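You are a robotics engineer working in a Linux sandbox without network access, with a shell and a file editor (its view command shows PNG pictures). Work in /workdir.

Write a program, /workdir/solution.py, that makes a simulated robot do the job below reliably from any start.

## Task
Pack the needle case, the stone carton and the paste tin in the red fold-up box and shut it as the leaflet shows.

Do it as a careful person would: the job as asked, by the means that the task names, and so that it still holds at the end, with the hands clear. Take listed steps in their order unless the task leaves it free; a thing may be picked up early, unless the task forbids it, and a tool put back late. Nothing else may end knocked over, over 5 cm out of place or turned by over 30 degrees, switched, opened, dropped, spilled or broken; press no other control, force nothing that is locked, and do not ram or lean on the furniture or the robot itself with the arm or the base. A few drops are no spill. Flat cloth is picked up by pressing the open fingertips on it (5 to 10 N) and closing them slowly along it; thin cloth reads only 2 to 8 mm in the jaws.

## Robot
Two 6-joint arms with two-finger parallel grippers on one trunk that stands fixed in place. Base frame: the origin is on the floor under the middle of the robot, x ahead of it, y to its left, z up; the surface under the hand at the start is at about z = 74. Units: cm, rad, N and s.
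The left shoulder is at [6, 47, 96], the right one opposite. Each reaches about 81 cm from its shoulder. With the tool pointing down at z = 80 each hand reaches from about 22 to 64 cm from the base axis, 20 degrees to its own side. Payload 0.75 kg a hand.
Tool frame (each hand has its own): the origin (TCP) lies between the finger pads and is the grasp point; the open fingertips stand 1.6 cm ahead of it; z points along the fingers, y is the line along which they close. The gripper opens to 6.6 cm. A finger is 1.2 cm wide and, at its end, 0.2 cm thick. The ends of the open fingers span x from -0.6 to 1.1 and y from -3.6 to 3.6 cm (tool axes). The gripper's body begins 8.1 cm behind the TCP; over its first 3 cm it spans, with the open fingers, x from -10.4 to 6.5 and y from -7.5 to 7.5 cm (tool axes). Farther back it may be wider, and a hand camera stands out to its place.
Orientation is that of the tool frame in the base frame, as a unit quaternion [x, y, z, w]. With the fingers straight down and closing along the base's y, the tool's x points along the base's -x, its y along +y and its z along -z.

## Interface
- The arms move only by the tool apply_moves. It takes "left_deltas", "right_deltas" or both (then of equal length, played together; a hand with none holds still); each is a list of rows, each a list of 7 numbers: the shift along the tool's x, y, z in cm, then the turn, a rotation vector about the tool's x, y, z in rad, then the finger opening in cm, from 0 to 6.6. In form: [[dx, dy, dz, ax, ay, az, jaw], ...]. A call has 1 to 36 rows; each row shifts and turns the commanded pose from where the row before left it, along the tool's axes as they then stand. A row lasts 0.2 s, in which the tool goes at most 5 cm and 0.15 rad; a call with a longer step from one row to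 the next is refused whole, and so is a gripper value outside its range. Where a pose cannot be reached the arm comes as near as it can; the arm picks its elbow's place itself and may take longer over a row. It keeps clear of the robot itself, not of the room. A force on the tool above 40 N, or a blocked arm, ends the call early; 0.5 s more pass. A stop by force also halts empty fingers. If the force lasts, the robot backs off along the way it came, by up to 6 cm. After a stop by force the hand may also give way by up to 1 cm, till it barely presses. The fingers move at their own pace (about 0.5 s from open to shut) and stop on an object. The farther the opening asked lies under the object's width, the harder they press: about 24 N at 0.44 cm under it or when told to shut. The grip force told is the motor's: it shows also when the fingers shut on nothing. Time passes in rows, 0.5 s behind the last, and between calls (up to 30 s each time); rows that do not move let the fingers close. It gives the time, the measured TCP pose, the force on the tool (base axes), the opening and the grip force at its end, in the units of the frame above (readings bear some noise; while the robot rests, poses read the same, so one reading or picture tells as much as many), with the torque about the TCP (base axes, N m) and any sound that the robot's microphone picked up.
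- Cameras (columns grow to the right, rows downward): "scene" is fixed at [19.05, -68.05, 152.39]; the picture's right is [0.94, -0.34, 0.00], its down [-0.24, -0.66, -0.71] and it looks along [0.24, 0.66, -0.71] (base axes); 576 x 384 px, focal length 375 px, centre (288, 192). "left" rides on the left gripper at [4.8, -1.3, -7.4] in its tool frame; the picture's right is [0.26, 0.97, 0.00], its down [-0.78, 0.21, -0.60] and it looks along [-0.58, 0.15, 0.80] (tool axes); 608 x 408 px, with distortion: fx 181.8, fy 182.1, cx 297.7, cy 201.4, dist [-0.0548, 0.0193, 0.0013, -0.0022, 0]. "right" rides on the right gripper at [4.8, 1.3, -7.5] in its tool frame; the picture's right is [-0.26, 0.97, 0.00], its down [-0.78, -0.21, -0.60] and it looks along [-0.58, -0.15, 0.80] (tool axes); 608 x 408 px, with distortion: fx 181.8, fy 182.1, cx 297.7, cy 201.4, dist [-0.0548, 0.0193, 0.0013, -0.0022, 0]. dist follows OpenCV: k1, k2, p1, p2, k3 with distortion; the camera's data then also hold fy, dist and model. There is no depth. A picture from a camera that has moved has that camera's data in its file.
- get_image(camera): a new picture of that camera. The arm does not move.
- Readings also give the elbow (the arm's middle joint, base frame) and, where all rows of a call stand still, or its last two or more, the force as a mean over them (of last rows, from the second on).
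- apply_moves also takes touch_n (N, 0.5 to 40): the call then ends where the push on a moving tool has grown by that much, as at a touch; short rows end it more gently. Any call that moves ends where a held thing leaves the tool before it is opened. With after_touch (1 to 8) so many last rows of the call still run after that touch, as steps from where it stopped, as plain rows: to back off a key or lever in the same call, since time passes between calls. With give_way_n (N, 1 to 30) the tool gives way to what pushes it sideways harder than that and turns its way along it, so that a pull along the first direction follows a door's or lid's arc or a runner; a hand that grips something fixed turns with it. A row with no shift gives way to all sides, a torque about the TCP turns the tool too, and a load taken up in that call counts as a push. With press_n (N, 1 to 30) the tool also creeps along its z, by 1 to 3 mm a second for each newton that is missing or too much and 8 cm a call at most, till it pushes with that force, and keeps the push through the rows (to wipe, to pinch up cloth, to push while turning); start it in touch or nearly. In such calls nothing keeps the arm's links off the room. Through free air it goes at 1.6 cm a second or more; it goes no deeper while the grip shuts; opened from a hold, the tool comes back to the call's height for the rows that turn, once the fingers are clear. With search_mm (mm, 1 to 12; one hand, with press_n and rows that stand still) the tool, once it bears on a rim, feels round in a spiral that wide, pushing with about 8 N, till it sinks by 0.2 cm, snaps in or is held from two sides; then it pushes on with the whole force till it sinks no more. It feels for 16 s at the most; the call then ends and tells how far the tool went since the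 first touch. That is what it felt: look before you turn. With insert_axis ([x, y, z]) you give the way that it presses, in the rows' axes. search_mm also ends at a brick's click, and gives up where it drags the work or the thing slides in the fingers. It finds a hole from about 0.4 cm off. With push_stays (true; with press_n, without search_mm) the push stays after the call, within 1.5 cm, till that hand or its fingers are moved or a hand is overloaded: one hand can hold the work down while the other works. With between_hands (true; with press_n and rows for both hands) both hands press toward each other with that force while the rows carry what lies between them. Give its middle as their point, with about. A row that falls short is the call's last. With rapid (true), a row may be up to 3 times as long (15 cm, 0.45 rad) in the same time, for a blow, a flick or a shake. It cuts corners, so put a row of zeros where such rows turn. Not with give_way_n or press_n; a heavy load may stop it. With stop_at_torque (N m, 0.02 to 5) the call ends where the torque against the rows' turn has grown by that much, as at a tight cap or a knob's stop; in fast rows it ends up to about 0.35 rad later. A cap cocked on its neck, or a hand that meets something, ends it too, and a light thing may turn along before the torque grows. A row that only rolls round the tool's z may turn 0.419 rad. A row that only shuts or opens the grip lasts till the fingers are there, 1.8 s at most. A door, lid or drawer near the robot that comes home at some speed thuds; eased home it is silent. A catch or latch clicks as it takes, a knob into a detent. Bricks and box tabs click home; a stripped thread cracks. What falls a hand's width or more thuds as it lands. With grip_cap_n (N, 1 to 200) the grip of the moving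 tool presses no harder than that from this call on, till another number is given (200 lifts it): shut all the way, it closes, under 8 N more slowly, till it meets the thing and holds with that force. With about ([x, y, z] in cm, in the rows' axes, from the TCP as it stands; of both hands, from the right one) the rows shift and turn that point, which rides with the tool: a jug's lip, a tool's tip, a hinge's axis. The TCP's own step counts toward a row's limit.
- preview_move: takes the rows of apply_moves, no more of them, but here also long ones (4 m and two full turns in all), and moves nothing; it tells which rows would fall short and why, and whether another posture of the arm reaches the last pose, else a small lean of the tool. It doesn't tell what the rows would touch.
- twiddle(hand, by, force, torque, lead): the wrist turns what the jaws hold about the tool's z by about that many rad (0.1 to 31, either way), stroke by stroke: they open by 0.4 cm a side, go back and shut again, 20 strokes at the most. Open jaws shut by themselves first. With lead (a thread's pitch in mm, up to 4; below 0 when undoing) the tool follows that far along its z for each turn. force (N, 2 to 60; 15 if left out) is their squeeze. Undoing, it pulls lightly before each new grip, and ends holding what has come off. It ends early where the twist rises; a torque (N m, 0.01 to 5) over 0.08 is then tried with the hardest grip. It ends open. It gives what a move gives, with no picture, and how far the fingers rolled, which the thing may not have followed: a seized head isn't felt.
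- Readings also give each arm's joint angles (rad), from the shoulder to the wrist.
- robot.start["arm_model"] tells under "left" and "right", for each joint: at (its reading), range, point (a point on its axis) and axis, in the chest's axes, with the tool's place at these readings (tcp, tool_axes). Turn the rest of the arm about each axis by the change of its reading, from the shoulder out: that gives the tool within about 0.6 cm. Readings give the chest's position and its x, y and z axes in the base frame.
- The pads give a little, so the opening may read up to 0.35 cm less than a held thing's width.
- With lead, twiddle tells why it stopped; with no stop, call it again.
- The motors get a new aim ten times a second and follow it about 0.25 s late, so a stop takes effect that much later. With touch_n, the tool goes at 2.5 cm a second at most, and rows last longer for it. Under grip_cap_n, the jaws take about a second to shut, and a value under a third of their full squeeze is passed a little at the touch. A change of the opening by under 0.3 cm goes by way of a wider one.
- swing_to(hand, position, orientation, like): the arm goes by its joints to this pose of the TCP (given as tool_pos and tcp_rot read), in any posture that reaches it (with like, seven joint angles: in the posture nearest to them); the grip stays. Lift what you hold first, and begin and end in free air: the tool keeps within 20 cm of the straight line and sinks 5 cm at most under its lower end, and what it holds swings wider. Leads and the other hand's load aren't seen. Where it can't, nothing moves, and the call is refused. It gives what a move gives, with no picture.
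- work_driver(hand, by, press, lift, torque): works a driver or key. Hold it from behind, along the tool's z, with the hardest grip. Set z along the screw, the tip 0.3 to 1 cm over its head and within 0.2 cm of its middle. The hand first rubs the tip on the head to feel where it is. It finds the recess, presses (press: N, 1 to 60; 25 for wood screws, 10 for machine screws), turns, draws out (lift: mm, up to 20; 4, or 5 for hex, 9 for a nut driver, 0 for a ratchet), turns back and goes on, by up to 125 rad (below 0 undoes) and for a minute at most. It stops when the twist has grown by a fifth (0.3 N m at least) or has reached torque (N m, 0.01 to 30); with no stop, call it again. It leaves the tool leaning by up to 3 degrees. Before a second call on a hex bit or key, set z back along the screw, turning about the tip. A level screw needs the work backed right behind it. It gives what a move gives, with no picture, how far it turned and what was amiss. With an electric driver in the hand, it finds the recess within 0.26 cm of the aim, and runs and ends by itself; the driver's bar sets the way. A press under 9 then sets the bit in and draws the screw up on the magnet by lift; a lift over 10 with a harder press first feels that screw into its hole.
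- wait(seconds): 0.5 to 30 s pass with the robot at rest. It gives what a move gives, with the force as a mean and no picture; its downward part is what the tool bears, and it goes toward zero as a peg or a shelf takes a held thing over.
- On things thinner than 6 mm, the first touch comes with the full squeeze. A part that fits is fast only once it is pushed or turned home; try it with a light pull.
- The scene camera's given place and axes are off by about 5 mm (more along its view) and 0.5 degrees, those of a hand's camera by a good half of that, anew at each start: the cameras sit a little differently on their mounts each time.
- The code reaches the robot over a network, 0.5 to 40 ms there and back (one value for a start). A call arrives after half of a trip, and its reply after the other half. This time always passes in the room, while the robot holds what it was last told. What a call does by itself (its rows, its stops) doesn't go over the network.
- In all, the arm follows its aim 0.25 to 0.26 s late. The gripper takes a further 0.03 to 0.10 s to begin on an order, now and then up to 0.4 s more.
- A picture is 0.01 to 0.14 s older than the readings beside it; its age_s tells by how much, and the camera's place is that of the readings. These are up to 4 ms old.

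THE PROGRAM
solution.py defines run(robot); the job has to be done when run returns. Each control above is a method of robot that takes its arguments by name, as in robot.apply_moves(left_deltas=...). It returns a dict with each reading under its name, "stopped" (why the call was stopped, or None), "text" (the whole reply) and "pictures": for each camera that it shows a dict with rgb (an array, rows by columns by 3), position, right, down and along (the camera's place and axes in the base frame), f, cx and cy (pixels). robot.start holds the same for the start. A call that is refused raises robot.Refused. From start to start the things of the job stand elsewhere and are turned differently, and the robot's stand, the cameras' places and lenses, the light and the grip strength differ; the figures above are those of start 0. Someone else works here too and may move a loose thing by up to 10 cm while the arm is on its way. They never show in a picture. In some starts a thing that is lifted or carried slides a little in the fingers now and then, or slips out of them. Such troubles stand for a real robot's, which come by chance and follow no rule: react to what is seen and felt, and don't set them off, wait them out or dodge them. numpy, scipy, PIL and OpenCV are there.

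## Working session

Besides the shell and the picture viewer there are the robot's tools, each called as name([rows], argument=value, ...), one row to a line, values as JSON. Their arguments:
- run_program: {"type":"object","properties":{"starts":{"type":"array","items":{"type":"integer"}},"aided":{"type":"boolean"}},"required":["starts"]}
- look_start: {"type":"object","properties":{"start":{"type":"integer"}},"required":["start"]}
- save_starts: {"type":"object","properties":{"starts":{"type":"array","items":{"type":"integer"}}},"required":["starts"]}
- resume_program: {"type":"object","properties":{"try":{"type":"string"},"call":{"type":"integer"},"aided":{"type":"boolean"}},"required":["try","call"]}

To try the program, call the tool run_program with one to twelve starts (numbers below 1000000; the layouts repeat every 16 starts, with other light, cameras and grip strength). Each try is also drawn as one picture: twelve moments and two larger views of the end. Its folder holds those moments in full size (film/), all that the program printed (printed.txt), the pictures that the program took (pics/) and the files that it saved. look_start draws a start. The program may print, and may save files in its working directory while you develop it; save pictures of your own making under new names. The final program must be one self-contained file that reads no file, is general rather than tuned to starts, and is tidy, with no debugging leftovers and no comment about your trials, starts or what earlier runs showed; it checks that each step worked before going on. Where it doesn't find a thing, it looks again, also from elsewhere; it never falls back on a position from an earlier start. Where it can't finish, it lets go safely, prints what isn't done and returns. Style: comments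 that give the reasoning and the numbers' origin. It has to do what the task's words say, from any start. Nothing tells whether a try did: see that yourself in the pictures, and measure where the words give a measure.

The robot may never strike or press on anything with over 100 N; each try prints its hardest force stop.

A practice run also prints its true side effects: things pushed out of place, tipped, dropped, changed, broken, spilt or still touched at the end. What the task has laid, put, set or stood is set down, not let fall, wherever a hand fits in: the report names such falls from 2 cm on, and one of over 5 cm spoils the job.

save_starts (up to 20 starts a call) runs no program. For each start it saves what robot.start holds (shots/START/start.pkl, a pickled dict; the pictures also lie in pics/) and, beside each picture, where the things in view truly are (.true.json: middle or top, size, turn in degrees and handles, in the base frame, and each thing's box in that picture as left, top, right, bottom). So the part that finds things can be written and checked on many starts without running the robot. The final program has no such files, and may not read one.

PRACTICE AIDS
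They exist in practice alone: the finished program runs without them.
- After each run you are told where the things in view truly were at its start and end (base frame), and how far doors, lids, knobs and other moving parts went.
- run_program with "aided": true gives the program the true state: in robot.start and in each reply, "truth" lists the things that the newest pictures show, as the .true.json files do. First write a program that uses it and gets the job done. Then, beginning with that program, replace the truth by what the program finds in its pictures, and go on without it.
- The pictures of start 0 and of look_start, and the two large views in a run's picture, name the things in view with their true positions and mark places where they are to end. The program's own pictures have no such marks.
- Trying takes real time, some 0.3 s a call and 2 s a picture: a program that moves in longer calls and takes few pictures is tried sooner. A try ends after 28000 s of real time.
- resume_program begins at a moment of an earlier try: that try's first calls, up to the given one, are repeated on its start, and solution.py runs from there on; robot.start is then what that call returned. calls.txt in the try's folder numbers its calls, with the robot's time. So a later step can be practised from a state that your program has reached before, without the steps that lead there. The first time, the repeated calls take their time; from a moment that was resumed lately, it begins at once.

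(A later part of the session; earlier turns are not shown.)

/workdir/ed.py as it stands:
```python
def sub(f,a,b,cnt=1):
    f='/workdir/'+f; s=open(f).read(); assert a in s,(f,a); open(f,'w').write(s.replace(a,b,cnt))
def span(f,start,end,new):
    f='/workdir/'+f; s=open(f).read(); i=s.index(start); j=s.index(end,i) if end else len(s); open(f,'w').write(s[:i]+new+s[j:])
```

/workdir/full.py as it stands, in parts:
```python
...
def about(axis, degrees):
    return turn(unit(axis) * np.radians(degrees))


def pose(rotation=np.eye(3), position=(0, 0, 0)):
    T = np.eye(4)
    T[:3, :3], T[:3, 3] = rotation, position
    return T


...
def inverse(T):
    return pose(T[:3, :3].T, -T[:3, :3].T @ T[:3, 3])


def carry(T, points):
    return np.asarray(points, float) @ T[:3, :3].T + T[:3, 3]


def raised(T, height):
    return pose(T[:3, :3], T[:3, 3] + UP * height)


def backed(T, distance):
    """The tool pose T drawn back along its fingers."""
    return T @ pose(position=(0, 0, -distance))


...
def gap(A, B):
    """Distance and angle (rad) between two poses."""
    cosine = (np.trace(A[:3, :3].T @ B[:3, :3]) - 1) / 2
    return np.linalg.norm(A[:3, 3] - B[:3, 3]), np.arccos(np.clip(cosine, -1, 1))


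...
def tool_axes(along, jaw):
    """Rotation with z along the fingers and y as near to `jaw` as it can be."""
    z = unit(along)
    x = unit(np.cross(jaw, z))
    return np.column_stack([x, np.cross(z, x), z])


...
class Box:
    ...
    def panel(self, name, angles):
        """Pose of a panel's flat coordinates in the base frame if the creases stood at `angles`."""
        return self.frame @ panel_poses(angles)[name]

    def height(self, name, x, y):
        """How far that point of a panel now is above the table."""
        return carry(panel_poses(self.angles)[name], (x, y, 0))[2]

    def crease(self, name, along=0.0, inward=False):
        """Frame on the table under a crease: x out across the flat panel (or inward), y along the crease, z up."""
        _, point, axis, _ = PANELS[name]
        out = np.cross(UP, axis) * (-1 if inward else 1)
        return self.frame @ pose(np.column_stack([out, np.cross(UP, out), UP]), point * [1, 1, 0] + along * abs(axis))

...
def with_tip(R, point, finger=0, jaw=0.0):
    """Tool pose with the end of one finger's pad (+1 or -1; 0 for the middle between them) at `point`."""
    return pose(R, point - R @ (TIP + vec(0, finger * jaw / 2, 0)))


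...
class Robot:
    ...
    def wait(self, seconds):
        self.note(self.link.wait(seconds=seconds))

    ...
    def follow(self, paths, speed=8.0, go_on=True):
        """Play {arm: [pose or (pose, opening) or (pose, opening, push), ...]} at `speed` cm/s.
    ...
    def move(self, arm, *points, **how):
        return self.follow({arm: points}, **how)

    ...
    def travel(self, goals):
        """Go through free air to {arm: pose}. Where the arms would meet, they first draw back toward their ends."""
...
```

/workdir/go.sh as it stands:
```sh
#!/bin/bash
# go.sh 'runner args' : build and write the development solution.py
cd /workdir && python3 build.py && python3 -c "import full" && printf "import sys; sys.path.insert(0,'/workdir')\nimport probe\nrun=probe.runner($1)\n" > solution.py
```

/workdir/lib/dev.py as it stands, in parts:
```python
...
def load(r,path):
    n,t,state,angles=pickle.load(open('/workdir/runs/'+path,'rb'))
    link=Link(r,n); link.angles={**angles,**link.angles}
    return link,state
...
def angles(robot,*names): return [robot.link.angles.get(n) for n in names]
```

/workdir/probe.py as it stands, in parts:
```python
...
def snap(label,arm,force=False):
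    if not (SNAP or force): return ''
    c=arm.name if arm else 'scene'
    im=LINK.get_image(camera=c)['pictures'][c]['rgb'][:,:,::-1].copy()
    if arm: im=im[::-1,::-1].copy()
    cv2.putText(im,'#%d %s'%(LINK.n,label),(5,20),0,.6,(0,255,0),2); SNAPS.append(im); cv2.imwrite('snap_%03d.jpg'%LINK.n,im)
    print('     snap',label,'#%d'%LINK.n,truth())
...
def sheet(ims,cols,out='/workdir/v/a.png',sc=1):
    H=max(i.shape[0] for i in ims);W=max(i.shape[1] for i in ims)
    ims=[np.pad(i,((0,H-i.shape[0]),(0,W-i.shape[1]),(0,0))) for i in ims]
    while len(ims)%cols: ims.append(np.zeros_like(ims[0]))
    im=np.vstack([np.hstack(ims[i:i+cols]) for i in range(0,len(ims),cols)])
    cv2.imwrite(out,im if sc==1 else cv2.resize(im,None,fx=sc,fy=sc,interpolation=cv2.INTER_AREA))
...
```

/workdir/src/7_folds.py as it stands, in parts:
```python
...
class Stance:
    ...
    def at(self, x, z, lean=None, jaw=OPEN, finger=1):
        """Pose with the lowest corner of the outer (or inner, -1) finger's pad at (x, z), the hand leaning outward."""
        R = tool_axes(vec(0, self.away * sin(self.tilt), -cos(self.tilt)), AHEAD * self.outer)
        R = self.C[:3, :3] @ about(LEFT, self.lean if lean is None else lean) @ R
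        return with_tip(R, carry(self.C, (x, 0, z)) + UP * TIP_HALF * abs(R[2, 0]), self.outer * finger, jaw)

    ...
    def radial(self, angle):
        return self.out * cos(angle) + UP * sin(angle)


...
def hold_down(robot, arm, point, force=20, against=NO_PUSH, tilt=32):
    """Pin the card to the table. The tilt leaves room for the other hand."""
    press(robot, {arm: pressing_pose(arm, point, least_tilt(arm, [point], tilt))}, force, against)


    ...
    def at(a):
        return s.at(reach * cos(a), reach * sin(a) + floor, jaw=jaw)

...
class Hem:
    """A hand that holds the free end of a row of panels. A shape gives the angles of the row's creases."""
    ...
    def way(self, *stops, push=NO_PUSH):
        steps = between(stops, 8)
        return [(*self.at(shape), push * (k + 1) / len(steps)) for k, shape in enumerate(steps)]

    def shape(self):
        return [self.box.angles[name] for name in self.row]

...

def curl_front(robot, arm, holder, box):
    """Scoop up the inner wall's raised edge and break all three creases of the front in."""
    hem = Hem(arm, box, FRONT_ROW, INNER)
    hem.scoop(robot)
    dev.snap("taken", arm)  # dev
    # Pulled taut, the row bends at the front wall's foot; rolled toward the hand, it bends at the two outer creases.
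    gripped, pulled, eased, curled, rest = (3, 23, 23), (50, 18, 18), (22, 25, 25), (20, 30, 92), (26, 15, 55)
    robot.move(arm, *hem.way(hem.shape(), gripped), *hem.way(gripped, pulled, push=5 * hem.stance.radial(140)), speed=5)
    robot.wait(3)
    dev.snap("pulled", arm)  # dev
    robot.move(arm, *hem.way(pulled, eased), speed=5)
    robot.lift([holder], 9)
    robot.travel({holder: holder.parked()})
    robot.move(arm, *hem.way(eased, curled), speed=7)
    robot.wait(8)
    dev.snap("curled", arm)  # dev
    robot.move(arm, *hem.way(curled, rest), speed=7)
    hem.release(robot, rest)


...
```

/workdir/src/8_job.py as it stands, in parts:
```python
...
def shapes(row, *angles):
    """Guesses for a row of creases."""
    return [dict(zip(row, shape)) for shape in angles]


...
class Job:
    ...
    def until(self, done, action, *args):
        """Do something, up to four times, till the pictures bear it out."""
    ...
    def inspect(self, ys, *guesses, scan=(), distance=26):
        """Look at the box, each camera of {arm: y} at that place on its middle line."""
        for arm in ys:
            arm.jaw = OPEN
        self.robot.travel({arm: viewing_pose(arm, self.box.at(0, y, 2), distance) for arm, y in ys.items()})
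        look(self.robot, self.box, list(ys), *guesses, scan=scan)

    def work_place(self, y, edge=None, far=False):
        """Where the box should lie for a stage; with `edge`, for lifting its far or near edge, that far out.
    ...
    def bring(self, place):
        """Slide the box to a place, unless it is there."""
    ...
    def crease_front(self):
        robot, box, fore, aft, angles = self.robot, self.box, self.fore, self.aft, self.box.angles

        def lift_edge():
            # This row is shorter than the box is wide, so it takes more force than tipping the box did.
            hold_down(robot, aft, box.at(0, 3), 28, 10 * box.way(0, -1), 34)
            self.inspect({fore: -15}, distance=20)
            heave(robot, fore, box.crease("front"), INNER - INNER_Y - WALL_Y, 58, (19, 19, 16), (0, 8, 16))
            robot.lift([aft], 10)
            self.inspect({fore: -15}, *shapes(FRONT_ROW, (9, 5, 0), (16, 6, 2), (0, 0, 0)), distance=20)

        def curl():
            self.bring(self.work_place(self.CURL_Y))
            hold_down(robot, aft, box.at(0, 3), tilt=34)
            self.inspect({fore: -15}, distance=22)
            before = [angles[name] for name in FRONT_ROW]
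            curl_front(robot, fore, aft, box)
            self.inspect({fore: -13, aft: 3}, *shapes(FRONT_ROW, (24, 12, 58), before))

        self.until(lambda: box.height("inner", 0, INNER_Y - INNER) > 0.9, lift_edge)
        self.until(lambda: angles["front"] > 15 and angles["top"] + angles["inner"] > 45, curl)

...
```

```bash
cd /workdir; python3 sl.py 076 077 078 079
```

```text
== 076_start3
0 calibration [ 41.18 18.56 206.15] [[-2.54 -0.21 -0.14 4.71 -0.06 -5.48 -0.04 0.03 0.38 -0.08 0.09 0.21]
0 calibration [ 41.12 18.51 206.2 ] [[-2.48 -0.26 -0.02 4.77 -0.19 -5.52 -0.04 0.04 0.36 -0.08 0.14 0.2 ]
0 foot 66.5
4 NOT DONE lift_edge () <- LOOK #218 t=508 votes 182/2 at [ 38.4 1. 181.3] err 0.9 0.3 1 | inner -6(0) front 4(0)
4 NOT DONE lift_edge () <- LOOK #233 t=542 votes 182/1 at [ 38. 1.1 181.5] err 0.8 0.3 0 | top -5(0) front 4(0)
4 NOT DONE lift_edge () <- LOOK #248 t=576 votes 179/2 at [ 38.1 1. 181. ] err 0.8 0.3 1 | top -4(0) inner -5(0) front 5(0)
4 LOOK #288 t=676 votes 316/14 top 14(63) inner 60(9)
5 LOOK #296 t=690 votes 151/37 top 14(63) inner 60(9)
5 LOOK #305 t=710 votes 105/6 top 14(63) inner 59(9)
5 travel [-1.4 0.3] [-0.1 1.5 1.5]
5 LOOK #340 t=781 votes 151/150 top 46(63) inner 68(9) front 58(43) fe+ 76(87)
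5 LOOK #341 t=781 votes 358/176 top 49(63) inner 68(9) front 60(43) fe+ 76(87)
5 NOT DONE roll () <- LOOK #341 t=781 votes 358/176 at [ 37.6 -1.4 176.9] err 0.7 0.3 1 | top 49(63) inner 68(9) front 60(43) fe- 75(84) fe+ 76(87)
5 LOOK #347 t=794 votes 121/40 top 49(63) inner 68(9) front 60(42)
5 LOOK #351 t=802 votes 46/81 top 49(63) inner 68(9) front 60(42)
5 LOOK #352 t=802 votes 282/109 top 49(63) inner 68(9) front 60(42)
5 travel [-2.1 0.1] [-0.9 1.5 1.5]
7 Trying again: the stone carton is not in the jaws
7 NOT DONE put (<full.Item objec <- LOOK #431 t=959 votes 385/10 at [ 38.2 2.8 178.3] err 0.7 0.2 1 | top 86(95) inner 94(84) back 13(12)
8 LOOK #466 t=1037 votes 234/112 top 84(95)
9 LOOK #474 t=1076 votes 211/116 top 84(95)
9 LOOK #483 t=1120 votes 224/115 top 83(95)
10 LOOK #492 t=1146 votes 256/128 top 83(95)
11 LOOK #510 t=1196 votes 377/2 top 83(94) flap 70(85)
11 END #513 t=1205 real 1098
tops 14.8 15.0 | 15.3 15.4 | 5.4 7.1 | 5.4 7.1 | 5.5 7.1 | 5.4 7.2 | 13.1 12.2 lows 0.06 0.02 0.13 0.11 0.11 0.07 4.04 err x 0.4..1.0 y -0.3..3.7
== 076_start6
0 calibration [ 42.91 3.82 191.99] [[-0.27 -0.04 0.11 0.68 0.42 -2.25 0.13 -0.36 -0.27 -0.22 0.24 -0.12]
0 foot 58.0
1 Trying again: the paste tin is not in the jaws
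1 NOT DONE set_aside (<full.Item <- LOOK #73 t=117 votes 597/127 at [ 43.1 3.7 191.9] err 0.0 0.0 -0 |
4 LOOK #243 t=543 votes 298/12 inner 58(1) top 13(67)
5 LOOK #251 t=556 votes 187/54 inner 58(1)
5 LOOK #258 t=571 votes 94/9 inner 57(1) top 12(67)
5 travel [-1.9 0.3] [-0.7 1.5 1.5]
5 LOOK #310 t=669 votes 282/8 inner 61(50) top 54(67)
5 NOT DONE roll () <- LOOK #310 t=669 votes 282/8 at [ 39.8 3.5 179.8] err -0.2 0.1 -0 | inner 61(50) top 54(67) front 53(51) fe- 78(86) s+ 92(90) fe+ 7
5 LOOK #317 t=681 votes 156/39 inner 62(50) top 54(67)
5 LOOK #321 t=689 votes 78/7 inner 62(50) top 54(67)
8 LOOK #434 t=919 votes 444/15 top 84(95)
9 LOOK #442 t=958 votes 451/19 top 84(95)
9 LOOK #451 t=1002 votes 433/16 top 84(95)
10 LOOK #460 t=1027 votes 419/13 top 83(95)
11 LOOK #478 t=1077 votes 370/2 top 83(94) flap 70(85)
11 END #481 t=1085 real 1033
tops 14.0 14.5 | 15.2 15.2 | 5.7 7.2 | 12.8 12.0 lows 0.04 0.21 0.03 3.77 err x -0.4..0.3 y -0.2..0.3
== 076_start7
0 calibration [ 41.68 5.87 192.23] [[ 1.66 0.28 -0.49 -3.58 1.28 -2.22 0.04 -0.13 -0.25 0.1 0. 0.09]
0 foot 62.5
4 NOT DONE lift_edge () <- LOOK #194 t=439 votes 206/1 at [ 38.5 1.2 181.1] err -0.5 -0.0 0 | inner -6(-0) front 5(0)
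4 NOT DONE lift_edge () <- LOOK #209 t=473 votes 197/2 at [ 38.1 1. 181.2] err -0.5 -0.0 0 | inner -6(-0) front 5(0)
4 NOT DONE lift_edge () <- LOOK #224 t=507 votes 198/2 at [ 37.9 1. 181.3] err -0.5 -0.0 -1 | inner -6(0) top -4(-0) front 5(0)
4 NOT DONE lift_edge () <- LOOK #239 t=541 votes 198/2 at [ 37.5 0.9 181.4] err -0.5 -0.1 -1 | inner -5(-0)
4 full.Stuck: four attempts did not do it
4 END #239 t=541 real 516
tops 16.1 16.3 | 15.3 14.8 | 5.3 7.1 | 5.3 7.1 | 5.3 7.1 | 5.2 7.1 lows -0.05 -0.07 0.06 0.04 0.07 0.07 err x -0.6..-0.4 y -0.3..-0.0
== 076_start8
0 calibration [ 44.75 10.7 179.86] [[-0.53 0.05 0.03 0.73 2.73 1.35 0.08 0.14 0.13 -0.26 0.2 -0.13]
0 foot 58.0
4 LOOK #222 t=510 votes 309/14 inner 56(1) top 11(65)
5 LOOK #230 t=523 votes 201/13 inner 56(1)
5 LOOK #237 t=537 votes 93/10 inner 55(1) top 10(64)
5 LOOK #273 t=610 votes 135/210 fe+ 77(88) inner 67(2) top 45(65) front 58(41) fe- 71(84)
5 LOOK #274 t=610 votes 346/144 inner 66(2) top 46(65) fe- 71(84)
5 NOT DONE roll () <- LOOK #274 t=610 votes 346/144 at [ 37.6 -0.7 178.8] err -0.7 0.2 1 | fe+ 79(88) inner 66(2) top 46(65) fe- 71(84)
5 LOOK #280 t=622 votes 165/36 inner 66(2) top 46(65) fe- 71(84)
5 LOOK #284 t=630 votes 71/26 inner 66(2) top 46(65) fe- 71(84)
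5 travel [-2.1 0.3] [-0.9 1.5 1.5]
5 LOOK #336 t=733 votes 275/4 fe- 71(86)
5 NOT DONE roll () <- LOOK #336 t=733 votes 275/4 at [ 37.4 3.5 179.8] err -0.7 0.2 1 | be+ 93(88) fe+ 79(87) inner 65(58) top 51(60) front 52(51) fe- 7
5 LOOK #340 t=739 votes 80/3 fe- 71(86)
6 LOOK #372 t=823 votes 445/10 top 84(95)
8 LOOK #421 t=894 votes 462/8 top 84(95)
8 LOOK #433 t=928 votes 404/17 top 83(95)
9 LOOK #441 t=967 votes 423/18 top 83(95)
9 LOOK #450 t=1011 votes 405/24 top 83(95)
10 LOOK #459 t=1037 votes 431/23 top 82(95)
11 LOOK #478 t=1089 votes 427/6 flap 70(85) top 82(94)
11 END #481 t=1097 real 1031
tops 13.9 14.2 | 15.3 15.0 | 5.9 6.7 | 12.8 11.9 lows -0.03 0.1 -0.01 4.11 err x -0.9..-0.5 y 0.0..4.6
```

```bash
cd /workdir && for s in 3 6 7 8; do echo == $s; sed -n '/^STAGE 4/,/^STAGE 5/p' runs/076_start$s/log.txt | cut -c1-170; done; grep -l "STAGE 4" runs/0[56]*/log.txt
```

```text
== 3
STAGE 4 crease the front wall #203 t=470 real 455
  LOOK #207 t=480 votes 160/2 at [ 38.5   1.2 181.4] err 0.9 0.4 1 | 
    . above [11.15  0.22  1.23] w 6.6 F [-1. -1.  2.] tilt 0
    . low [10.96  0.13  0.13] w 6.6 F [ 1. -0. 19.] tilt 0
    . edge [9.97 0.23 0.13] w 4.22 F [5. 2. 5.] tilt 0
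    . down [ 9.92 -0.01  0.12] w 4.42 F [20. 10. 20.] tilt 0
    . top [5.47 0.88 7.14] w 4.19 F [ 6.  5. -0.] tilt 0
  LOOK #218 t=508 votes 182/2 at [ 38.4   1.  181.3] err 0.9 0.3 1 | inner -6(0) front 4(0)
NOT DONE lift_edge ()
  LOOK #222 t=513 votes 177/2 at [ 38.3   1.1 181.5] err 0.9 0.3 1 | inner -6(0) front 4(0)
    . above [11.    0.15  1.33] w 6.6 F [-2. -2.  3.] tilt 0
    . low [11.01  0.08  0.11] w 6.57 F [-2. -2. 17.] tilt 0
    . edge [10.13  0.08  0.11] w 4.16 F [ 4. -0.  5.] tilt 0
    . down [10.1  -0.01  0.08] w 4.36 F [21. 10. 23.] tilt 0
    . top [5.46 0.87 7.15] w 4.06 F [6. 5. 0.] tilt 0
  LOOK #233 t=542 votes 182/1 at [ 38.    1.1 181.5] err 0.8 0.3 0 | top -5(0) front 4(0)
NOT DONE lift_edge ()
  LOOK #237 t=548 votes 159/2 at [ 38.1   1.2 181.5] err 0.8 0.4 1 | top -5(0) front 4(0)
    . above [11.22  0.15  1.32] w 6.57 F [-2. -3.  3.] tilt 0
    . low [10.94  0.14  0.11] w 6.6 F [ 1. -0. 20.] tilt 0
    . edge [10.13  0.11  0.13] w 4.26 F [4. 1. 2.] tilt 0
    . down [10.04 -0.04  0.08] w 4.42 F [20. 10. 18.] tilt 0
    . top [5.52 0.82 7.16] w 4.19 F [6. 5. 0.] tilt 0
  LOOK #248 t=576 votes 179/2 at [ 38.1   1.  181. ] err 0.8 0.3 1 | top -4(0) inner -5(0) front 5(0)
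NOT DONE lift_edge ()
  LOOK #252 t=582 votes 169/2 at [ 38.1   1.1 181.4] err 1.0 0.3 1 | top -4(0) inner -5(0) front 5(0)
    . above [11.13  0.13  1.36] w 6.57 F [-1. -1.  3.] tilt 0
    . low [10.98  0.11  0.07] w 6.6 F [-0. -1. 17.] tilt 0
    . edge [10.21  0.01  0.09] w 4.16 F [ 9.  5. 13.] tilt 0
    . down [10.17 -0.09  0.04] w 4.42 F [21.  8. 26.] tilt 0
    . top [5.44 0.66 7.27] w 4.16 F [6. 5. 1.] tilt 0
  LOOK #263 t=611 votes 136/1 at [ 37.7   1.2 181.4] err 0.8 0.4 0 | top 1(8) front 8(4)
  LOOK #269 t=622 votes 151/41 at [ 38.5   8.4 180.7] err 0.8 0.5 1 | top 1(8?)
  LOOK #273 t=632 votes 119/3 at [ 38.4   8.2 180.7] err 0.7 0.4 1 | top 1(8)
  LOOK #288 t=676 votes 316/14 at [ 38.6   8.7 181.3] err 0.8 0.4 1 | top 14(63) inner 60(9) front 20(18) s- 82(80)
CHECKPOINT 5 call 288
STAGE 5 lock the front wall #288 t=676 real 613
== 6
STAGE 4 crease the front wall #202 t=440 real 427
  LOOK #206 t=449 votes 162/5 at [ 38.7   1.8 180.5] err -0.1 0.2 0 | 
    . above [10.95  0.13  1.24] w 6.6 F [-1. -1.  3.] tilt 0
    . low [10.91  0.17  0.03] w 6.6 F [ 1.  0. 18.] tilt 0
    . edge [9.97 0.09 0.06] w 4.35 F [ 6.  5. 14.] tilt 0
    . down [9.86 0.04 0.08] w 4.62 F [21. 12. 21.] tilt 0
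    . top [5.7  0.41 7.27] w 4.38 F [9. 4. 2.] tilt 0
  LOOK #217 t=477 votes 125/18 at [ 38.5   1.7 180.2] err -0.3 0.1 0 | top 3(12) front 15(13)
  LOOK #224 t=489 votes 185/40 at [ 38.6   8.7 180.3] err -0.2 0.2 0 | top 3(12?)
  LOOK #228 t=498 votes 105/20 at [ 38.7   8.5 180.2] err -0.1 0.0 0 | top 3(12)
  LOOK #243 t=543 votes 298/12 at [ 38.7   9.1 181. ] err -0.2 0.1 -0 | inner 58(1) top 13(67) front 25(22) s+ 85(83)
CHECKPOINT 5 call 243
STAGE 5 lock the front wall #243 t=543 real 521
== 7
STAGE 4 crease the front wall #179 t=402 real 396
  LOOK #183 t=411 votes 162/5 at [ 38.7   1.2 181.3] err -0.4 -0.2 0 | 
    . above [10.84  0.24  1.31] w 6.6 F [-0. -2.  2.] tilt 0
    . low [11.04  0.28  0.06] w 6.57 F [ 1.  4. 16.] tilt 0
    . edge [10.14  0.15  0.11] w 4.05 F [ 7.  5. 14.] tilt 0
    . down [10.07  0.14  0.03] w 4.29 F [22. 10. 28.] tilt 0
    . top [5.34 0.76 7.11] w 3.99 F [5. 5. 1.] tilt 0
  LOOK #194 t=439 votes 206/1 at [ 38.5   1.2 181.1] err -0.5 -0.0 0 | inner -6(-0) front 5(0)
NOT DONE lift_edge ()
  LOOK #198 t=445 votes 199/5 at [ 38.4   1.1 181.1] err -0.5 -0.1 0 | inner -7(-0) top -5(-0) front 5(0)
    . above [10.91  0.23  1.29] w 6.6 F [0. 1. 3.] tilt 0
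    . low [10.88  0.13  0.04] w 6.57 F [-2. -1. 20.] tilt 0
    . edge [10.2   0.06  0.06] w 4.47 F [10.  7. 18.] tilt 0
    . down [10.08 -0.03  0.09] w 4.65 F [21. 10. 24.] tilt 0
    . top [5.3  0.76 7.15] w 4.35 F [5. 5. 0.] tilt 0
  LOOK #209 t=473 votes 197/2 at [ 38.1   1.  181.2] err -0.5 -0.0 0 | inner -6(-0) front 5(0)
NOT DONE lift_edge ()
  LOOK #213 t=479 votes 200/5 at [ 38.1   1.  181.4] err -0.4 -0.1 0 | inner -7(-0) top -5(-0) front 5(0)
    . above [10.88  0.2   1.17] w 6.57 F [-2. -0.  3.] tilt 0
    . low [10.9   0.07  0.07] w 6.54 F [ 1.  4. 17.] tilt 0
    . edge [10.22  0.06  0.03] w 4.32 F [ 9.  7. 17.] tilt 0
    . down [10.07 -0.02  0.02] w 4.5 F [20.  7. 24.] tilt 0
    . top [5.34 0.67 7.12] w 4.23 F [5. 4. 0.] tilt 0
  LOOK #224 t=507 votes 198/2 at [ 37.9   1.  181.3] err -0.5 -0.0 -1 | inner -6(0) top -4(-0) front 5(0)
NOT DONE lift_edge ()
  LOOK #228 t=513 votes 199/5 at [ 37.8   0.9 181.5] err -0.4 -0.1 -1 | inner -7(0) top -5(-0) front 5(0)
    . above [10.94  0.09  1.18] w 6.6 F [-1. -1.  3.] tilt 0
    . low [10.94 -0.01  0.07] w 6.6 F [ 1.  1. 18.] tilt 0
    . edge [10.16 -0.03  0.1 ] w 4.32 F [10.  7. 17.] tilt 0
    . down [10.09 -0.09  0.09] w 4.5 F [21. 10. 23.] tilt 0
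    . top [5.29 0.63 7.17] w 4.23 F [5. 5. 1.] tilt 0
  LOOK #239 t=541 votes 198/2 at [ 37.5   0.9 181.4] err -0.5 -0.1 -1 | inner -5(-0)
NOT DONE lift_edge ()
Traceback (most recent call last):
  File "/workdir/probe.py", line 115, in run
    stage(); save(k+1)
    ~~~~~^^
  File "/workdir/full.py", line 1880, in crease_front
    self.until(lambda: box.height("inner", 0, INNER_Y - INNER) > 0.9, lift_edge)
    ~~~~~~~~~~^^^^^^^^^^^^^^^^^^^^^^^^^^^^^^^^^^^^^^^^^^^^^^^^^^^^^^^^^^^^^^^^^^
  File "/workdir/full.py", line 1717, in until
    raise Stuck("four attempts did not do it")
full.Stuck: four attempts did not do it

END #239 t=541 real 516
== 8
STAGE 4 crease the front wall #180 t=407 real 397
  LOOK #184 t=415 votes 157/4 at [ 38.4   1.  181.5] err -0.5 0.1 1 | 
    . above [10.87  0.18  1.43] w 6.58 F [-1. -2.  4.] tilt 0
    . low [10.92  0.14 -0.01] w 6.57 F [-1. -2. 14.] tilt 0
    . edge [10.01 -0.05  0.05] w 4.26 F [ 4.  2. 12.] tilt 0
    . down [ 9.92 -0.06  0.03] w 4.51 F [18.  7. 18.] tilt 0
    . top [5.94 0.54 6.73] w 4.3 F [9. 3. 1.] tilt 0
  LOOK #195 t=443 votes 132/6 at [ 38.1   0.8 182.2] err -0.6 0.0 0 | inner 5(-0) top 4(14) front 9(6)
  LOOK #203 t=456 votes 182/28 at [ 38.3   8.8 180.3] err -0.7 0.3 0 | inner 5(-0?) top 4(14?)
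  LOOK #207 t=465 votes 108/9 at [ 38.2   8.6 180.1] err -0.7 0.1 0 | inner 5(-0) top 5(14)
  LOOK #222 t=510 votes 309/14 at [ 38.3   9.2 180.9] err -0.8 0.2 -0 | inner 56(1) top 11(65) front 24(21)
CHECKPOINT 5 call 222
STAGE 5 lock the front wall #222 t=510 real 498
runs/056_start13/log.txt
runs/056_start14/log.txt
runs/060_start25/log.txt
runs/062_start16/log.txt
runs/062_start18/log.txt
runs/062_start20/log.txt
runs/062_start27/log.txt
runs/063_start16/log.txt
runs/066_start16/log.txt
runs/068_start16/log.txt
```

```bash
cd /workdir && for f in $(grep -l "STAGE 4" runs/0[3456]*/log.txt); do echo == $f; sed -n '/^STAGE 4/,/^STAGE 5/p' $f | grep -E "LOOK|NOT" | sed 's/.*| //' | tr '\n' ';' | cut -c1-330; echo; done; grep -h -i -E "\"(name|now)\"" shots/3/pics/*scene.true.json | head -5; cat runs/076_start3/log.txt | sed -n '/^STAGE 2/,/^STAGE 4/p' | grep LOOK | cut -c1-200
```

```text
== runs/056_start13/log.txt
;;NOT DONE lift_edge ();;top 14(8) inner 10(14);top 13(8) inner 9(14?);top 13(8) inner 9(14);front 24(25) top 15(9) inner 53(60);

== runs/056_start14/log.txt
;inner 6(8) top 8(6);;;;inner 56(62) top 16(9);

== runs/060_start25/log.txt
;inner 0(3);NOT DONE lift_edge ();;inner 8(13) top 12(7);inner 8(13?) top 11(7?);inner 8(13) top 11(7);inner 55(60) top 15(8) front 23(25) s+ 83(82) s- 82(80);

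== runs/062_start16/log.txt
;;NOT DONE lift_edge ();;top 10(10) inner 7(7);;;front 21(23) inner 56(57);

== runs/062_start18/log.txt
;;NOT DONE lift_edge ();;inner 8(12) top 9(5);inner 7(12?);inner 7(12);inner 55(63) top 15(6) front 20(23);

== runs/062_start20/log.txt
;inner -0(3) top 3(-2);NOT DONE lift_edge ();top 3(-2);inner 6(14) top 8(1);inner 6(14?) top 8(1?);inner 7(14) top 8(1);inner 54(64) top 15(2) front 24(27) s+ 82(82);

== runs/062_start27/log.txt
;inner 1(4);NOT DONE lift_edge ();;top 15(5) inner 10(19);top 15(5?) inner 10(19?);top 14(4) inner 9(19);top 14(5) s+ 82(81) inner 53(61) front 22(24);

== runs/063_start16/log.txt
s+ 83(84) be+ 93(92) fe+ 79(78) s- 83(82) be- 93(93) fe- 75(76);top -4(1);NOT DONE lift_edge ();top -5(1);front 18(16) top -0(6) inner 3(1);top -0(6);top -0(6);front 21(24) top 16(9) inner 56(60);

== runs/066_start16/log.txt
s+ 83(84) be+ 93(92) fe+ 79(78) s- 83(82) be- 93(93) fe- 75(76);;NOT DONE lift_edge ();;top 5(5) inner 1(1);NOT DONE lift_edge ();;top 9(10) inner 5(4);;;front 19(20) top 16(18) inner 56(53);

== runs/068_start16/log.txt
s+ 84(84) be+ 93(92) fe+ 79(78) s- 83(82) be- 94(93) fe- 75(76);front 4(-0) inner -4(1);NOT DONE lift_edge ();front 4(-0) top -3(1) inner -4(1);front 13(10) top 2(8) inner 2(-0);top 2(8?);top 2(8);front 22(23) top 13(20) inner 58(49);

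{"time_s": 0.0, "things": [{"name": "needle case", "centre": [58.2, 40.7, 74.9], "size": [12.5, 3.4, 1.9], "yaw": 146.0, "tilt": 0, "foot_top_z": [74.0, 75.9], "box": [292, 130, 335, 149]}, {"name": "red fold-up box inside", "top": [40.6, 18.0, 74.3], "size": [15.6, 13.6], "yaw": -155.0}, {"name": "stone carton", "centre": [61.3, -28.6, 75.0], "size": [8.5, 3.0, 2.0], "yaw": 70.0, "tilt": 0, "foot_top_z": [74.0, 76.0], "box": [397, 307, 416, 355]}, {"name": "paste tin", "centre": [27.8, 49.3, 75.0], "size": [5.4, 5.4, 2.0], "yaw": -165.0, "tilt": 0, "foot_top_z": [74.0, 76.0], "box": [206, 126, 220, 140]}, {"name": "red fold-up box", "centre": [40.6, 18.1, 74.1], "size": [18.3, 17.3, 0.3], "yaw": -155.0, "tilt": 0, "foot_top_z": [74.0, 74.3], "box": [216, 165, 312, 223]}, {"name": "red fold-up box wall top", "centre": [34.7, 30.6, 74.1], "moves": "turns", "axis": [0.9, 0.43, 0.0], "pivot": [34.8, 30.3, 74.1], "now": -0.0, "shut_open": [90.0, 0.0], "box": [208, 157, 265, 177]}, {"name": "red fold-up box inner wall", "centre": [33.5, 33.0, 74.1], "handles": [[32.8, 34.4, 74.1]], "moves": "turns", "axis": [0.9, 0.43, 0.0], "pivot": [34.5, 30.9, 74.1], "now": 0.0, "shut_open": [90.0, 0.0], "box": [202, 150, 264, 176]}, {"name": "red fold-up box front wall", "centre": [35.8, 28.1, 74.1], "moves": "turns", "axis": [0.9, 0.43, 0.0], "pivot": [36.9, 25.9, 74.1], "now": -0.0, "shut_open": [90.0, 0.0], "box": [208, 157, 275, 186]}, {"name": "red fold-up box left front ear", "centre": [46.2, 33.2, 74.1], "handles": [[44.3, 34.9, 74.1]], "moves": "turns", "axis": [0.9, 0.43, 0.0], "pivot": [47.5, 30.6, 74.1], "now": -0.0, "shut_open": [90.0, 0.0], "box": [266, 152, 289, 165]}, {"name": "red fold-up box right front ear", "centre": [25.3, 23.3, 74.1], "handles": [[24.7, 25.6, 74.1]],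 "moves": "turns", "axis": [0.9, 0.43, 0.0], "pivot": [26.5, 20.7, 74.1], "now": -0.0, "shut_open": [90.0, 0.0], "box": [194, 176, 215, 193]}, {"name": "red fold-up box left side", "centre": [51.0, 23.0, 74.1], "moves": "turns", "axis": [0.43, -0.9, 0.0], "pivot": [48.8, 22.0, 74.1], "now": 0.0, "shut_open": [90.0, 0.0], "box": [276, 160, 326, 195]}, {"name": "red fold-up box right back ear", "centre": [34.8, 3.2, 74.1], "handles": [[36.1, 1.5, 74.1]], "moves": "turns", "axis": [-0.9, -0.43, 0.0], "pivot": [33.6, 5.6, 74.1], "now": 0.0, "shut_open": [90.0, 0.0], "box": [232, 222, 260, 241]}, {"name": "red fold-up box right side", "centre": [30.1, 13.2, 74.1], "moves": "turns", "axis": [-0.43, 0.9, 0.0], "pivot": [32.3, 14.2, 74.1], "now": 0.0, "shut_open": [90.0, 0.0], "box": [200, 187, 249, 229]}, {"name": "red fold-up box right lid wing", "centre": [40.4, -6.2, 74.1], "handles": [[39.6, -7.8, 74.1]], "moves": "turns", "axis": [-0.43, 0.9, 0.0], "pivot": [41.9, -5.2, 74.1], "now": 0.0, "shut_open": [90.0, 0.0], "box": [258, 234, 301, 279]}, {"name": "red fold-up box back wall", "centre": [45.3, 8.1, 74.1], "moves": "turns", "axis": [-0.9, -0.43, 0.0], "pivot": [44.3, 10.3, 74.1], "now": -0.0, "shut_open": [90.0, 0.0], "box": [250, 196, 324, 234]}, {"name": "red fold-up box left back ear", "centre": [55.7, 13.1, 74.1], "handles": [[55.7, 10.8, 74.1]], "moves": "turns", "axis": [-0.9, -0.43, 0.0], "pivot": [54.6, 15.5, 74.1], "now": 0.0, "shut_open": [90.0, 0.0], "box": [312, 189, 336, 206]}]}
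  LOOK #97 t=180 votes 208/71 at [ 40.7   7.5 185.9] err 0.8 0.4 1 | 
  LOOK #103 t=190 votes 208/79 at [ 40.3   6.8 181.8] err 0.8 0.4 1 | 
  LOOK #116 t=219 votes 270/75 at [ 40.7   7.1 182.1] err 0.8 0.5 1 | s+ 10(10)
  LOOK #129 t=246 votes 254/70 at [ 40.9   7.1 180.3] err 0.8 0.3 0 | s- 13(14) s+ 17(17)
  LOOK #140 t=277 votes 197/75 at [ 40.7   7.4 181.4] err 0.7 0.5 1 | fe- 0(-15) s- 90(88) be- 0(-15)
  LOOK #151 t=308 votes 127/41 at [ 40.9   7.3 181.1] err 0.8 0.4 1 | fe- 0(-15) fe+ 0(-26) be+ 0(-26) s+ 89(90) be- 0(-15)
  LOOK #159 t=321 votes 142/53 at [ 38.5   1.3 180.6] err 1.0 0.5 1 | fe- 0(-15) fe+ 0(-26) be+ 0(-26) be- 0(-15)
  LOOK #161 t=323 votes 247/26 at [ 38.4   1.4 181. ] err 0.9 0.6 1 | be+ 0(-26) be- 0(-15)
  LOOK #165 t=335 votes 121/37 at [ 38.5   1.3 181.3] err 1.0 0.5 1 | be+ 0(-26) be- 0(-15)
  LOOK #170 t=358 votes 133/31 at [ 38.4   1.3 180.4] err 0.9 0.5 0 | fe+ 80(-26?) be+ 0(-26) s+ 92(83) be- 0(-15)
  LOOK #177 t=384 votes 315/32 at [ 38.4   1.2 180.9] err 1.0 0.4 1 | fe- 74(75) fe+ 77(76) s- 82(80) be+ 0(-26) be- 0(-15)
  LOOK #179 t=387 votes 183/16 at [ 38.3   0.9 180.9] err 0.9 0.1 1 | 
  LOOK #183 t=400 votes 159/7 at [ 38.2   1.3 180.7] err 0.7 0.5 1 | s+ 88(84)
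  LOOK #192 t=434 votes 148/13 at [ 38.6   1.1 181.4] err 1.0 0.3 1 | be+ 92(-26?) s+ 87(82)
  LOOK #203 t=470 votes 327/19 at [ 38.5   1.1 181.2] err 0.9 0.3 1 | s- 85(84) be+ 93(92) be- 93(92)
```

```bash
cd /workdir && python3 - <<'E'
from ed import *
span('src/7_folds.py','def curl_front(','    robot.wait(3)\n    dev.snap("pulled"','''def take_front(robot, hem, holder, box, near):
    """Get a finger under the inner wall's edge while the other hand lifts that end of the tray by a side wall."""
    arm, now, C = hem.arm, hem.shape(), box.crease("back")
    wall, away = box.panel("side" + SIGN[near], box.angles), box.way(0, -1)
    across = wall[:3, 2] * np.sign(wall[:3, 2] @ np.cross(UP, away))
    down = with_tip(tool_axes(away * tan(30) - near * wall[:3, 0], across), carry(wall, (11.7 * near, -2, CARD / 2)))
    # Each degree about the back wall's foot lifts the edge by 0.48 cm; 3.2 cm is well between the open fingers.
    up = C @ pose(about(LEFT, max(3.2 - box.height("inner", 0, INNER_Y - INNER), 0) / 0.48)) @ inverse(C) @ down
    T, arm.jaw = hem.at(now, OPEN, 2.8)
    holder.jaw = 3.0
    robot.travel({arm: raised(T, 6), holder: backed(down, 7)})
    robot.follow({arm: [raised(T, 1), raised(T, 0.5), T, T, T, T],
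                  holder: [down, (down, 0.0), down, down, down, up]}, speed=5)
    dev.snap("tilted", arm)  # dev
    robot.move(arm, hem.at(now, OPEN), speed=3)
    robot.move(holder, down, (down, 3.0), down, down, backed(down, 7), speed=5)
    robot.move(arm, hem.at(now, 4), hem.at(now, 2.3), hem.at(now), speed=3)


def curl_front(robot, arm, holder, box, near):
    """Take the inner wall's edge and break the creases of the front in."""
    hem = Hem(arm, box, FRONT_ROW, INNER)
    take_front(robot, hem, holder, box, near)
    hold_down(robot, holder, box.at(0, 3), tilt=34)
    dev.snap("taken", arm)  # dev
    # Pulled taut, the row bends at the front wall's foot; rolled toward the hand, it bends at the inner wall's.
    gripped, pulled, eased, curled, rest = (22, 10, 10), (50, 16, 16), (22, 20, 25), (20, 30, 92), (26, 15, 55)
    robot.move(arm, *hem.way(hem.shape(), gripped), *hem.way(gripped, pulled, push=5 * hem.stance.radial(140)), speed=5)
''')
span('src/8_job.py','        def lift_edge():','        self.until(lambda: angles["front"] > 15','''        def curl():
            self.bring(self.work_place(self.CURL_Y))
            self.inspect({fore: -15, aft: 3}, distance=24)
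            before = [angles[name] for name in FRONT_ROW]
            curl_front(robot, fore, aft, box, self.near)
            self.inspect({fore: -13, aft: 3}, *shapes(FRONT_ROW, (24, 12, 58), before))

''')
E
./go.sh "ck='076_start7/ck_4.pkl',last=5,snaps=(4,)"
```

```text
(no output)
```

resume_program(try="076_start7", call=179, aided=true)

```text
start 7: the program ran to its end; ended at 672 s after 127 calls; force stops 2, the hardest at 40 N; side effects: none; picture: runs/077_start7/film.png
truly, at the start (base frame, cm): needle case middle [55.8, 36.1, 74.9], turned 55.0 degrees; red fold-up box inside top [42.3, 5.7, 74.3], turned -168.0 degrees; stone carton middle [49.1, -45.3, 75.0], turned 44.0 degrees; paste tin middle [41.7, 33.9, 75.0], turned -173.0 degrees; red fold-up box middle [42.2, 5.9, 74.1], turned -168.0 degrees; red fold-up box right back ear middle [33.3, -7.4, 74.1], turned to 0.0 degrees (shut 90.0, open 0.0); red fold-up box right side middle [30.9, 3.4, 74.1], turned to 0.0 degrees (shut 90.0, open 0.0); red fold-up box right lid wing middle [36.7, -17.8, 74.1], turned to 0.0 degrees (shut 90.0, open 0.0); red fold-up box back wall middle [44.6, -4.9, 74.1], turned to -0.0 degrees (shut 90.0, open 0.0); red fold-up box inner wall middle [38.7, 22.0, 74.1], turned to 0.0 degrees (shut 90.0, open 0.0); red fold-up box wall top middle [39.2, 19.4, 74.1], turned to -0.0 degrees (shut 90.0, open 0.0); red fold-up box lid middle [46.9, -15.2, 74.1], turned to 0.0 degrees (shut 90.0, open 0.0); red fold-up box front wall middle [39.8, 16.7, 74.1], turned to -0.0 degrees (shut 90.0, open 0.0); red fold-up box right front ear middle [28.5, 14.4, 74.1], turned to -0.0 degrees (shut 90.0, open 0.0); red fold-up box left front ear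 middle [51.1, 19.4, 74.1], turned to -0.0 degrees (shut 90.0, open 0.0); red fold-up box lid flap middle [49.1, -25.1, 74.1], turned to 0.0 degrees (shut 90.0, open 0.0)
truly, at the end (base frame, cm): needle case middle [55.8, 36.1, 74.9], turned 55.0 degrees; red fold-up box inside top [38.9, 7.2, 74.3], turned 179.0 degrees; stone carton middle [49.1, -45.3, 75.0], turned 44.0 degrees; paste tin middle [47.9, 39.2, 75.0], turned -146.0 degrees; red fold-up box middle [38.9, 7.4, 74.1], turned 179.0 degrees; red fold-up box left back ear middle [45.5, -0.9, 76.8], turned to 93.4 degrees (shut 90.0, open 0.0); red fold-up box right back ear middle [32.1, -0.7, 76.8], turned to 92.6 degrees (shut 90.0, open 0.0); red fold-up box back wall middle [38.8, -3.7, 74.2], turned to 0.0 degrees (shut 90.0, open 0.0); red fold-up box inner wall middle [39.1, 23.9, 74.3], turned to 0.6 degrees (shut 90.0, open 0.0); red fold-up box left side middle [48.3, 7.3, 76.6], turned to 84.3 degrees (shut 90.0, open 0.0); red fold-up box wall top middle [39.1, 21.2, 74.2], turned to 0.8 degrees (shut 90.0, open 0.0); red fold-up box right side middle [29.5, 7.5, 76.6], turned to 84.3 degrees (shut 90.0, open 0.0); red fold-up box left front ear middle [45.6, 16.2, 76.8], turned to 79.4 degrees (shut 90.0, open 0.0); red fold-up box front wall middle [39.1, 18.5, 74.2], turned to 0.8 degrees (shut 90.0, open 0.0); red fold-up box right front ear middle [32.5, 16.5, 76.8], turned to 76.0 degrees (shut 90.0, open 0.0); red fold-up box lid middle [38.6, -14.2, 74.2], turned to -0.0 degrees (shut 90.0, open 0.0)
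truly, parts that move: red fold-up box right back ear turns from 90 (shut) to 0 (open) degrees: 0 at the start, -61.8 to 157.8 on the way, 92.6 at the end; red fold-up box right side turns from 90 (shut) to 0 (open) degrees: 0 at the start, -0.1 to 155.8 on the way, 84.3 at the end; red fold-up box right lid wing turns from 90 (shut) to 0 (open) degrees: 0 at the start, 0 to 4.8 on the way, 1 at the end; red fold-up box back wall turns from 90 (shut) to 0 (open) degrees: -0 at the start, -0.6 to 13.8 on the way, 0 at the end; red fold-up box inner wall turns from 90 (shut) to 0 (open) degrees: 0 at the start, 0 to 0.6 on the way, 0.6 at the end; red fold-up box wall top turns from 90 (shut) to 0 (open) degrees: -0 at the start, -0.1 to 0.8 on the way, 0.8 at the end; red fold-up box lid turns from 90 (shut) to 0 (open) degrees: 0 at the start, -0.1 to 0.1 on the way, -0 at the end; red fold-up box front wall turns from 90 (shut) to 0 (open) degrees: -0 at the start, -0 to 2.8 on the way, 0.8 at the end
Traceback (most recent call last):
  File "/workdir/probe.py", line 115, in run
    stage(); save(k+1)
    ~~~~~^^
  File "/workdir/full.py", line 1891, in crease_front
    self.until(lambda: angles["front"] > 15 and angles["top"] + angles["inner"] > 45, curl)
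    ~~~~~~~~~~^^^^^^^^^^^^^^^^^^^^^^^^^^^^^^^^^^^^^^^^^^^^^^^^^^^^^^^^^^^^^^^^^^^^^^^^^^^^^
  File "/workdir/full.py", line 1737, in until
    raise Stuck("four attempts did not do it")
full.Stuck: four attempts did not do it
```

```bash
cd /workdir && cat runs/077_start7/log.txt | cut -c1-200; python3 -c "
import probe,cv2,glob
f=sorted(glob.glob('runs/077_start7/snap_*.jpg'))
probe.sheet([cv2.imread(x) for x in f[:12]],2,sc=0.9)"
```

```text
STAGE 4 crease the front wall #179 t=402 real 0
  LOOK #186 t=414 votes 174/32 at [ 38.5   8.9 180.2] err -0.4 0.1 0 | be+ 95(93) s+ 86(84) fe+ 77(76) fe- 80(80) s- 85(84) be- 95(94)
  LOOK #189 t=417 votes 335/5 at [ 38.4   8.8 180.2] err -0.5 -0.0 0 | 
     snap tilted #192 back=2
   [193 t=425] ['stopped in row 4 (left hand): the force on the tool passed its limit at 40 N (the readings are from after the stop); the commanded']
     snap taken #199 back=0
     snap pulled #202 
     snap curled #208 
  LOOK #214 t=473 votes 369/20 at [ 38.2   7.6 179.5] err -0.5 0.0 -0 | inner -6(0) top -6(-0) front 6(0)
NOT DONE curl ()
  LOOK #217 t=475 votes 368/5 at [ 38.2   7.6 179.4] err -0.5 -0.0 -1 | inner -7(0) top -7(-0) front 6(0)
     snap tilted #220 s+=86 back=3
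   [221 t=484] ['stopped in row 4 (left hand): the force on the tool passed its limit at 40 N (the readings are from after the stop); the commanded']
     snap taken #227 back=0
     snap pulled #230 
     snap curled #236 
  LOOK #242 t=532 votes 375/16 at [ 38.    7.1 178.5] err -0.5 -0.0 -0 | inner -7(0) top -8(-0) front 7(0)
NOT DONE curl ()
  LOOK #248 t=544 votes 176/32 at [ 38.6   9.  179.5] err -0.4 0.1 -1 | inner -7(0?) top -8(-0?) front 7(0)
  LOOK #251 t=546 votes 365/4 at [ 38.5   8.9 179.4] err -0.5 -0.0 -1 | inner -7(0) top -8(-0) front 7(0)
     snap tilted #254 back=2
     snap taken #260 back=0
     snap pulled #263 
     snap curled #269 
  LOOK #274 t=602 votes 363/22 at [ 38.4   7.2 178.8] err -0.6 0.0 -0 | inner -5(0) top -7(0) front 7(1)
NOT DONE curl ()
  LOOK #280 t=614 votes 180/29 at [ 38.5   9.  179.6] err -0.4 0.0 -0 | inner -5(0?) top -7(0?) front 7(0)
  LOOK #283 t=616 votes 367/5 at [ 38.4   9.  179.6] err -0.5 -0.0 -0 | inner -6(0) top -7(0) front 6(0)
     snap tilted #286 back=3
     snap taken #292 back=0
     snap pulled #295 
     snap curled #301 
  LOOK #306 t=672 votes 364/24 at [ 38.4   7.4 178.9] err -0.5 -0.0 -0 | inner -4(1) top -6(1) front 6(1)
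NOT DONE curl ()
Traceback (most recent call last):
  File "/workdir/probe.py", line 115, in run
    stage(); save(k+1)
    ~~~~~^^
  File "/workdir/full.py", line 1891, in crease_front
    self.until(lambda: angles["front"] > 15 and angles["top"] + angles["inner"] > 45, curl)
    ~~~~~~~~~~^^^^^^^^^^^^^^^^^^^^^^^^^^^^^^^^^^^^^^^^^^^^^^^^^^^^^^^^^^^^^^^^^^^^^^^^^^^^^
  File "/workdir/full.py", line 1737, in until
    raise Stuck("four attempts did not do it")
full.Stuck: four attempts did not do it

END #306 t=672 real 221
```

```bash
cd /workdir && python3 -c "
import probe,cv2,glob
f=sorted(glob.glob('runs/077_start7/snap_*.jpg'))
probe.sheet([cv2.imread(x) for x in (f[0],f[1],f[8],f[9])],2,sc=1)"; python3 - <<'E'
import pickle,numpy as np
np.set_printoptions(precision=2,suppress=True,linewidth=200)
import full as F
for n,t,name,d in pickle.load(open('/workdir/runs/077_start7/log.pkl','rb')):
    if 189<n<199:
        print(n,name,*['| %s g %s a %s %.1f w%.2f F%s'%(k[0],F.carry(v[0],F.TIP),F.carry(v[1],F.TIP),np.degrees(F.gap(v[0],v[1])[1]),v[2],np.round(v[4])) for k,v in d.items()])
E
```

```text
190 apply_moves | l g [38.31 26.63 82.53] a [40.   28.88 90.14] 92.8 w6.60 F[1. 1. 2.] | r g [28.37  7.25 82.73] a [39.81  0.67 89.42] 10.6 w6.60 F[ 6.  9. -3.]
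191 apply_moves | l g [38.31 26.63 76.53] a [38.31 26.69 82.43] 0.2 w6.60 F[-8.  4. 10.] | r g [28.96 10.37 77.92] a [28.47  7.24 82.55] 7.3 w3.00 F[ 4. 10. -5.]
193 apply_moves | l g [38.31 23.83 76.53] a [38.64 26.81 76.57] 0.4 w6.57 F[ 2. -0.  0.] | r g [28.96 10.37 77.92] a [29.04 10.29 77.55] 0.6 w0.18 F[ 0.  2. -0.]
194 apply_moves | l g [38.93 26.55 76.58] a [38.93 26.55 76.58] 0.0 w6.60 F[ 1. -1.  0.] | r g [28.37  7.25 82.73] a [29.04 10.33 77.64] 6.5 w0.18 F[ 3.  9. -4.]
195 apply_moves | l g [38.31 25.35 75.01] a [38.96 26.62 76.57] 1.7 w6.60 F[-2. -1.  9.] | r g [28.37  7.25 82.73] a [28.38  6.99 82.3 ] 0.7 w2.97 F[ 3.  9. -3.]
196 apply_moves | l g [38.31 25.35 75.01] a [38.42 25.1  75.26] 0.4 w2.19 F[-2. -3.  9.] | r g [38.37  5.78 83.59] a [28.36  6.94 82.29] 6.9 w2.97 F[-7. -9.  0.]
197 swing_to | l g [38.31 25.35 75.01] a [38.33 25.1  75.25] 0.3 w2.19 F[-2.  0.  9.] | r g [38.37  5.78 83.59] a [38.34  5.56 83.08] 0.7 w0.00 F[-4. -4.  2.]
198 apply_moves | l g [38.31 25.35 75.01] a [38.36 25.09 75.28] 0.5 w2.19 F[-2. -2.  9.] | r g [38.37  5.78 74.74] a [38.23  5.62 82.98] 0.9 w0.00 F[13. 17. 22.]
```

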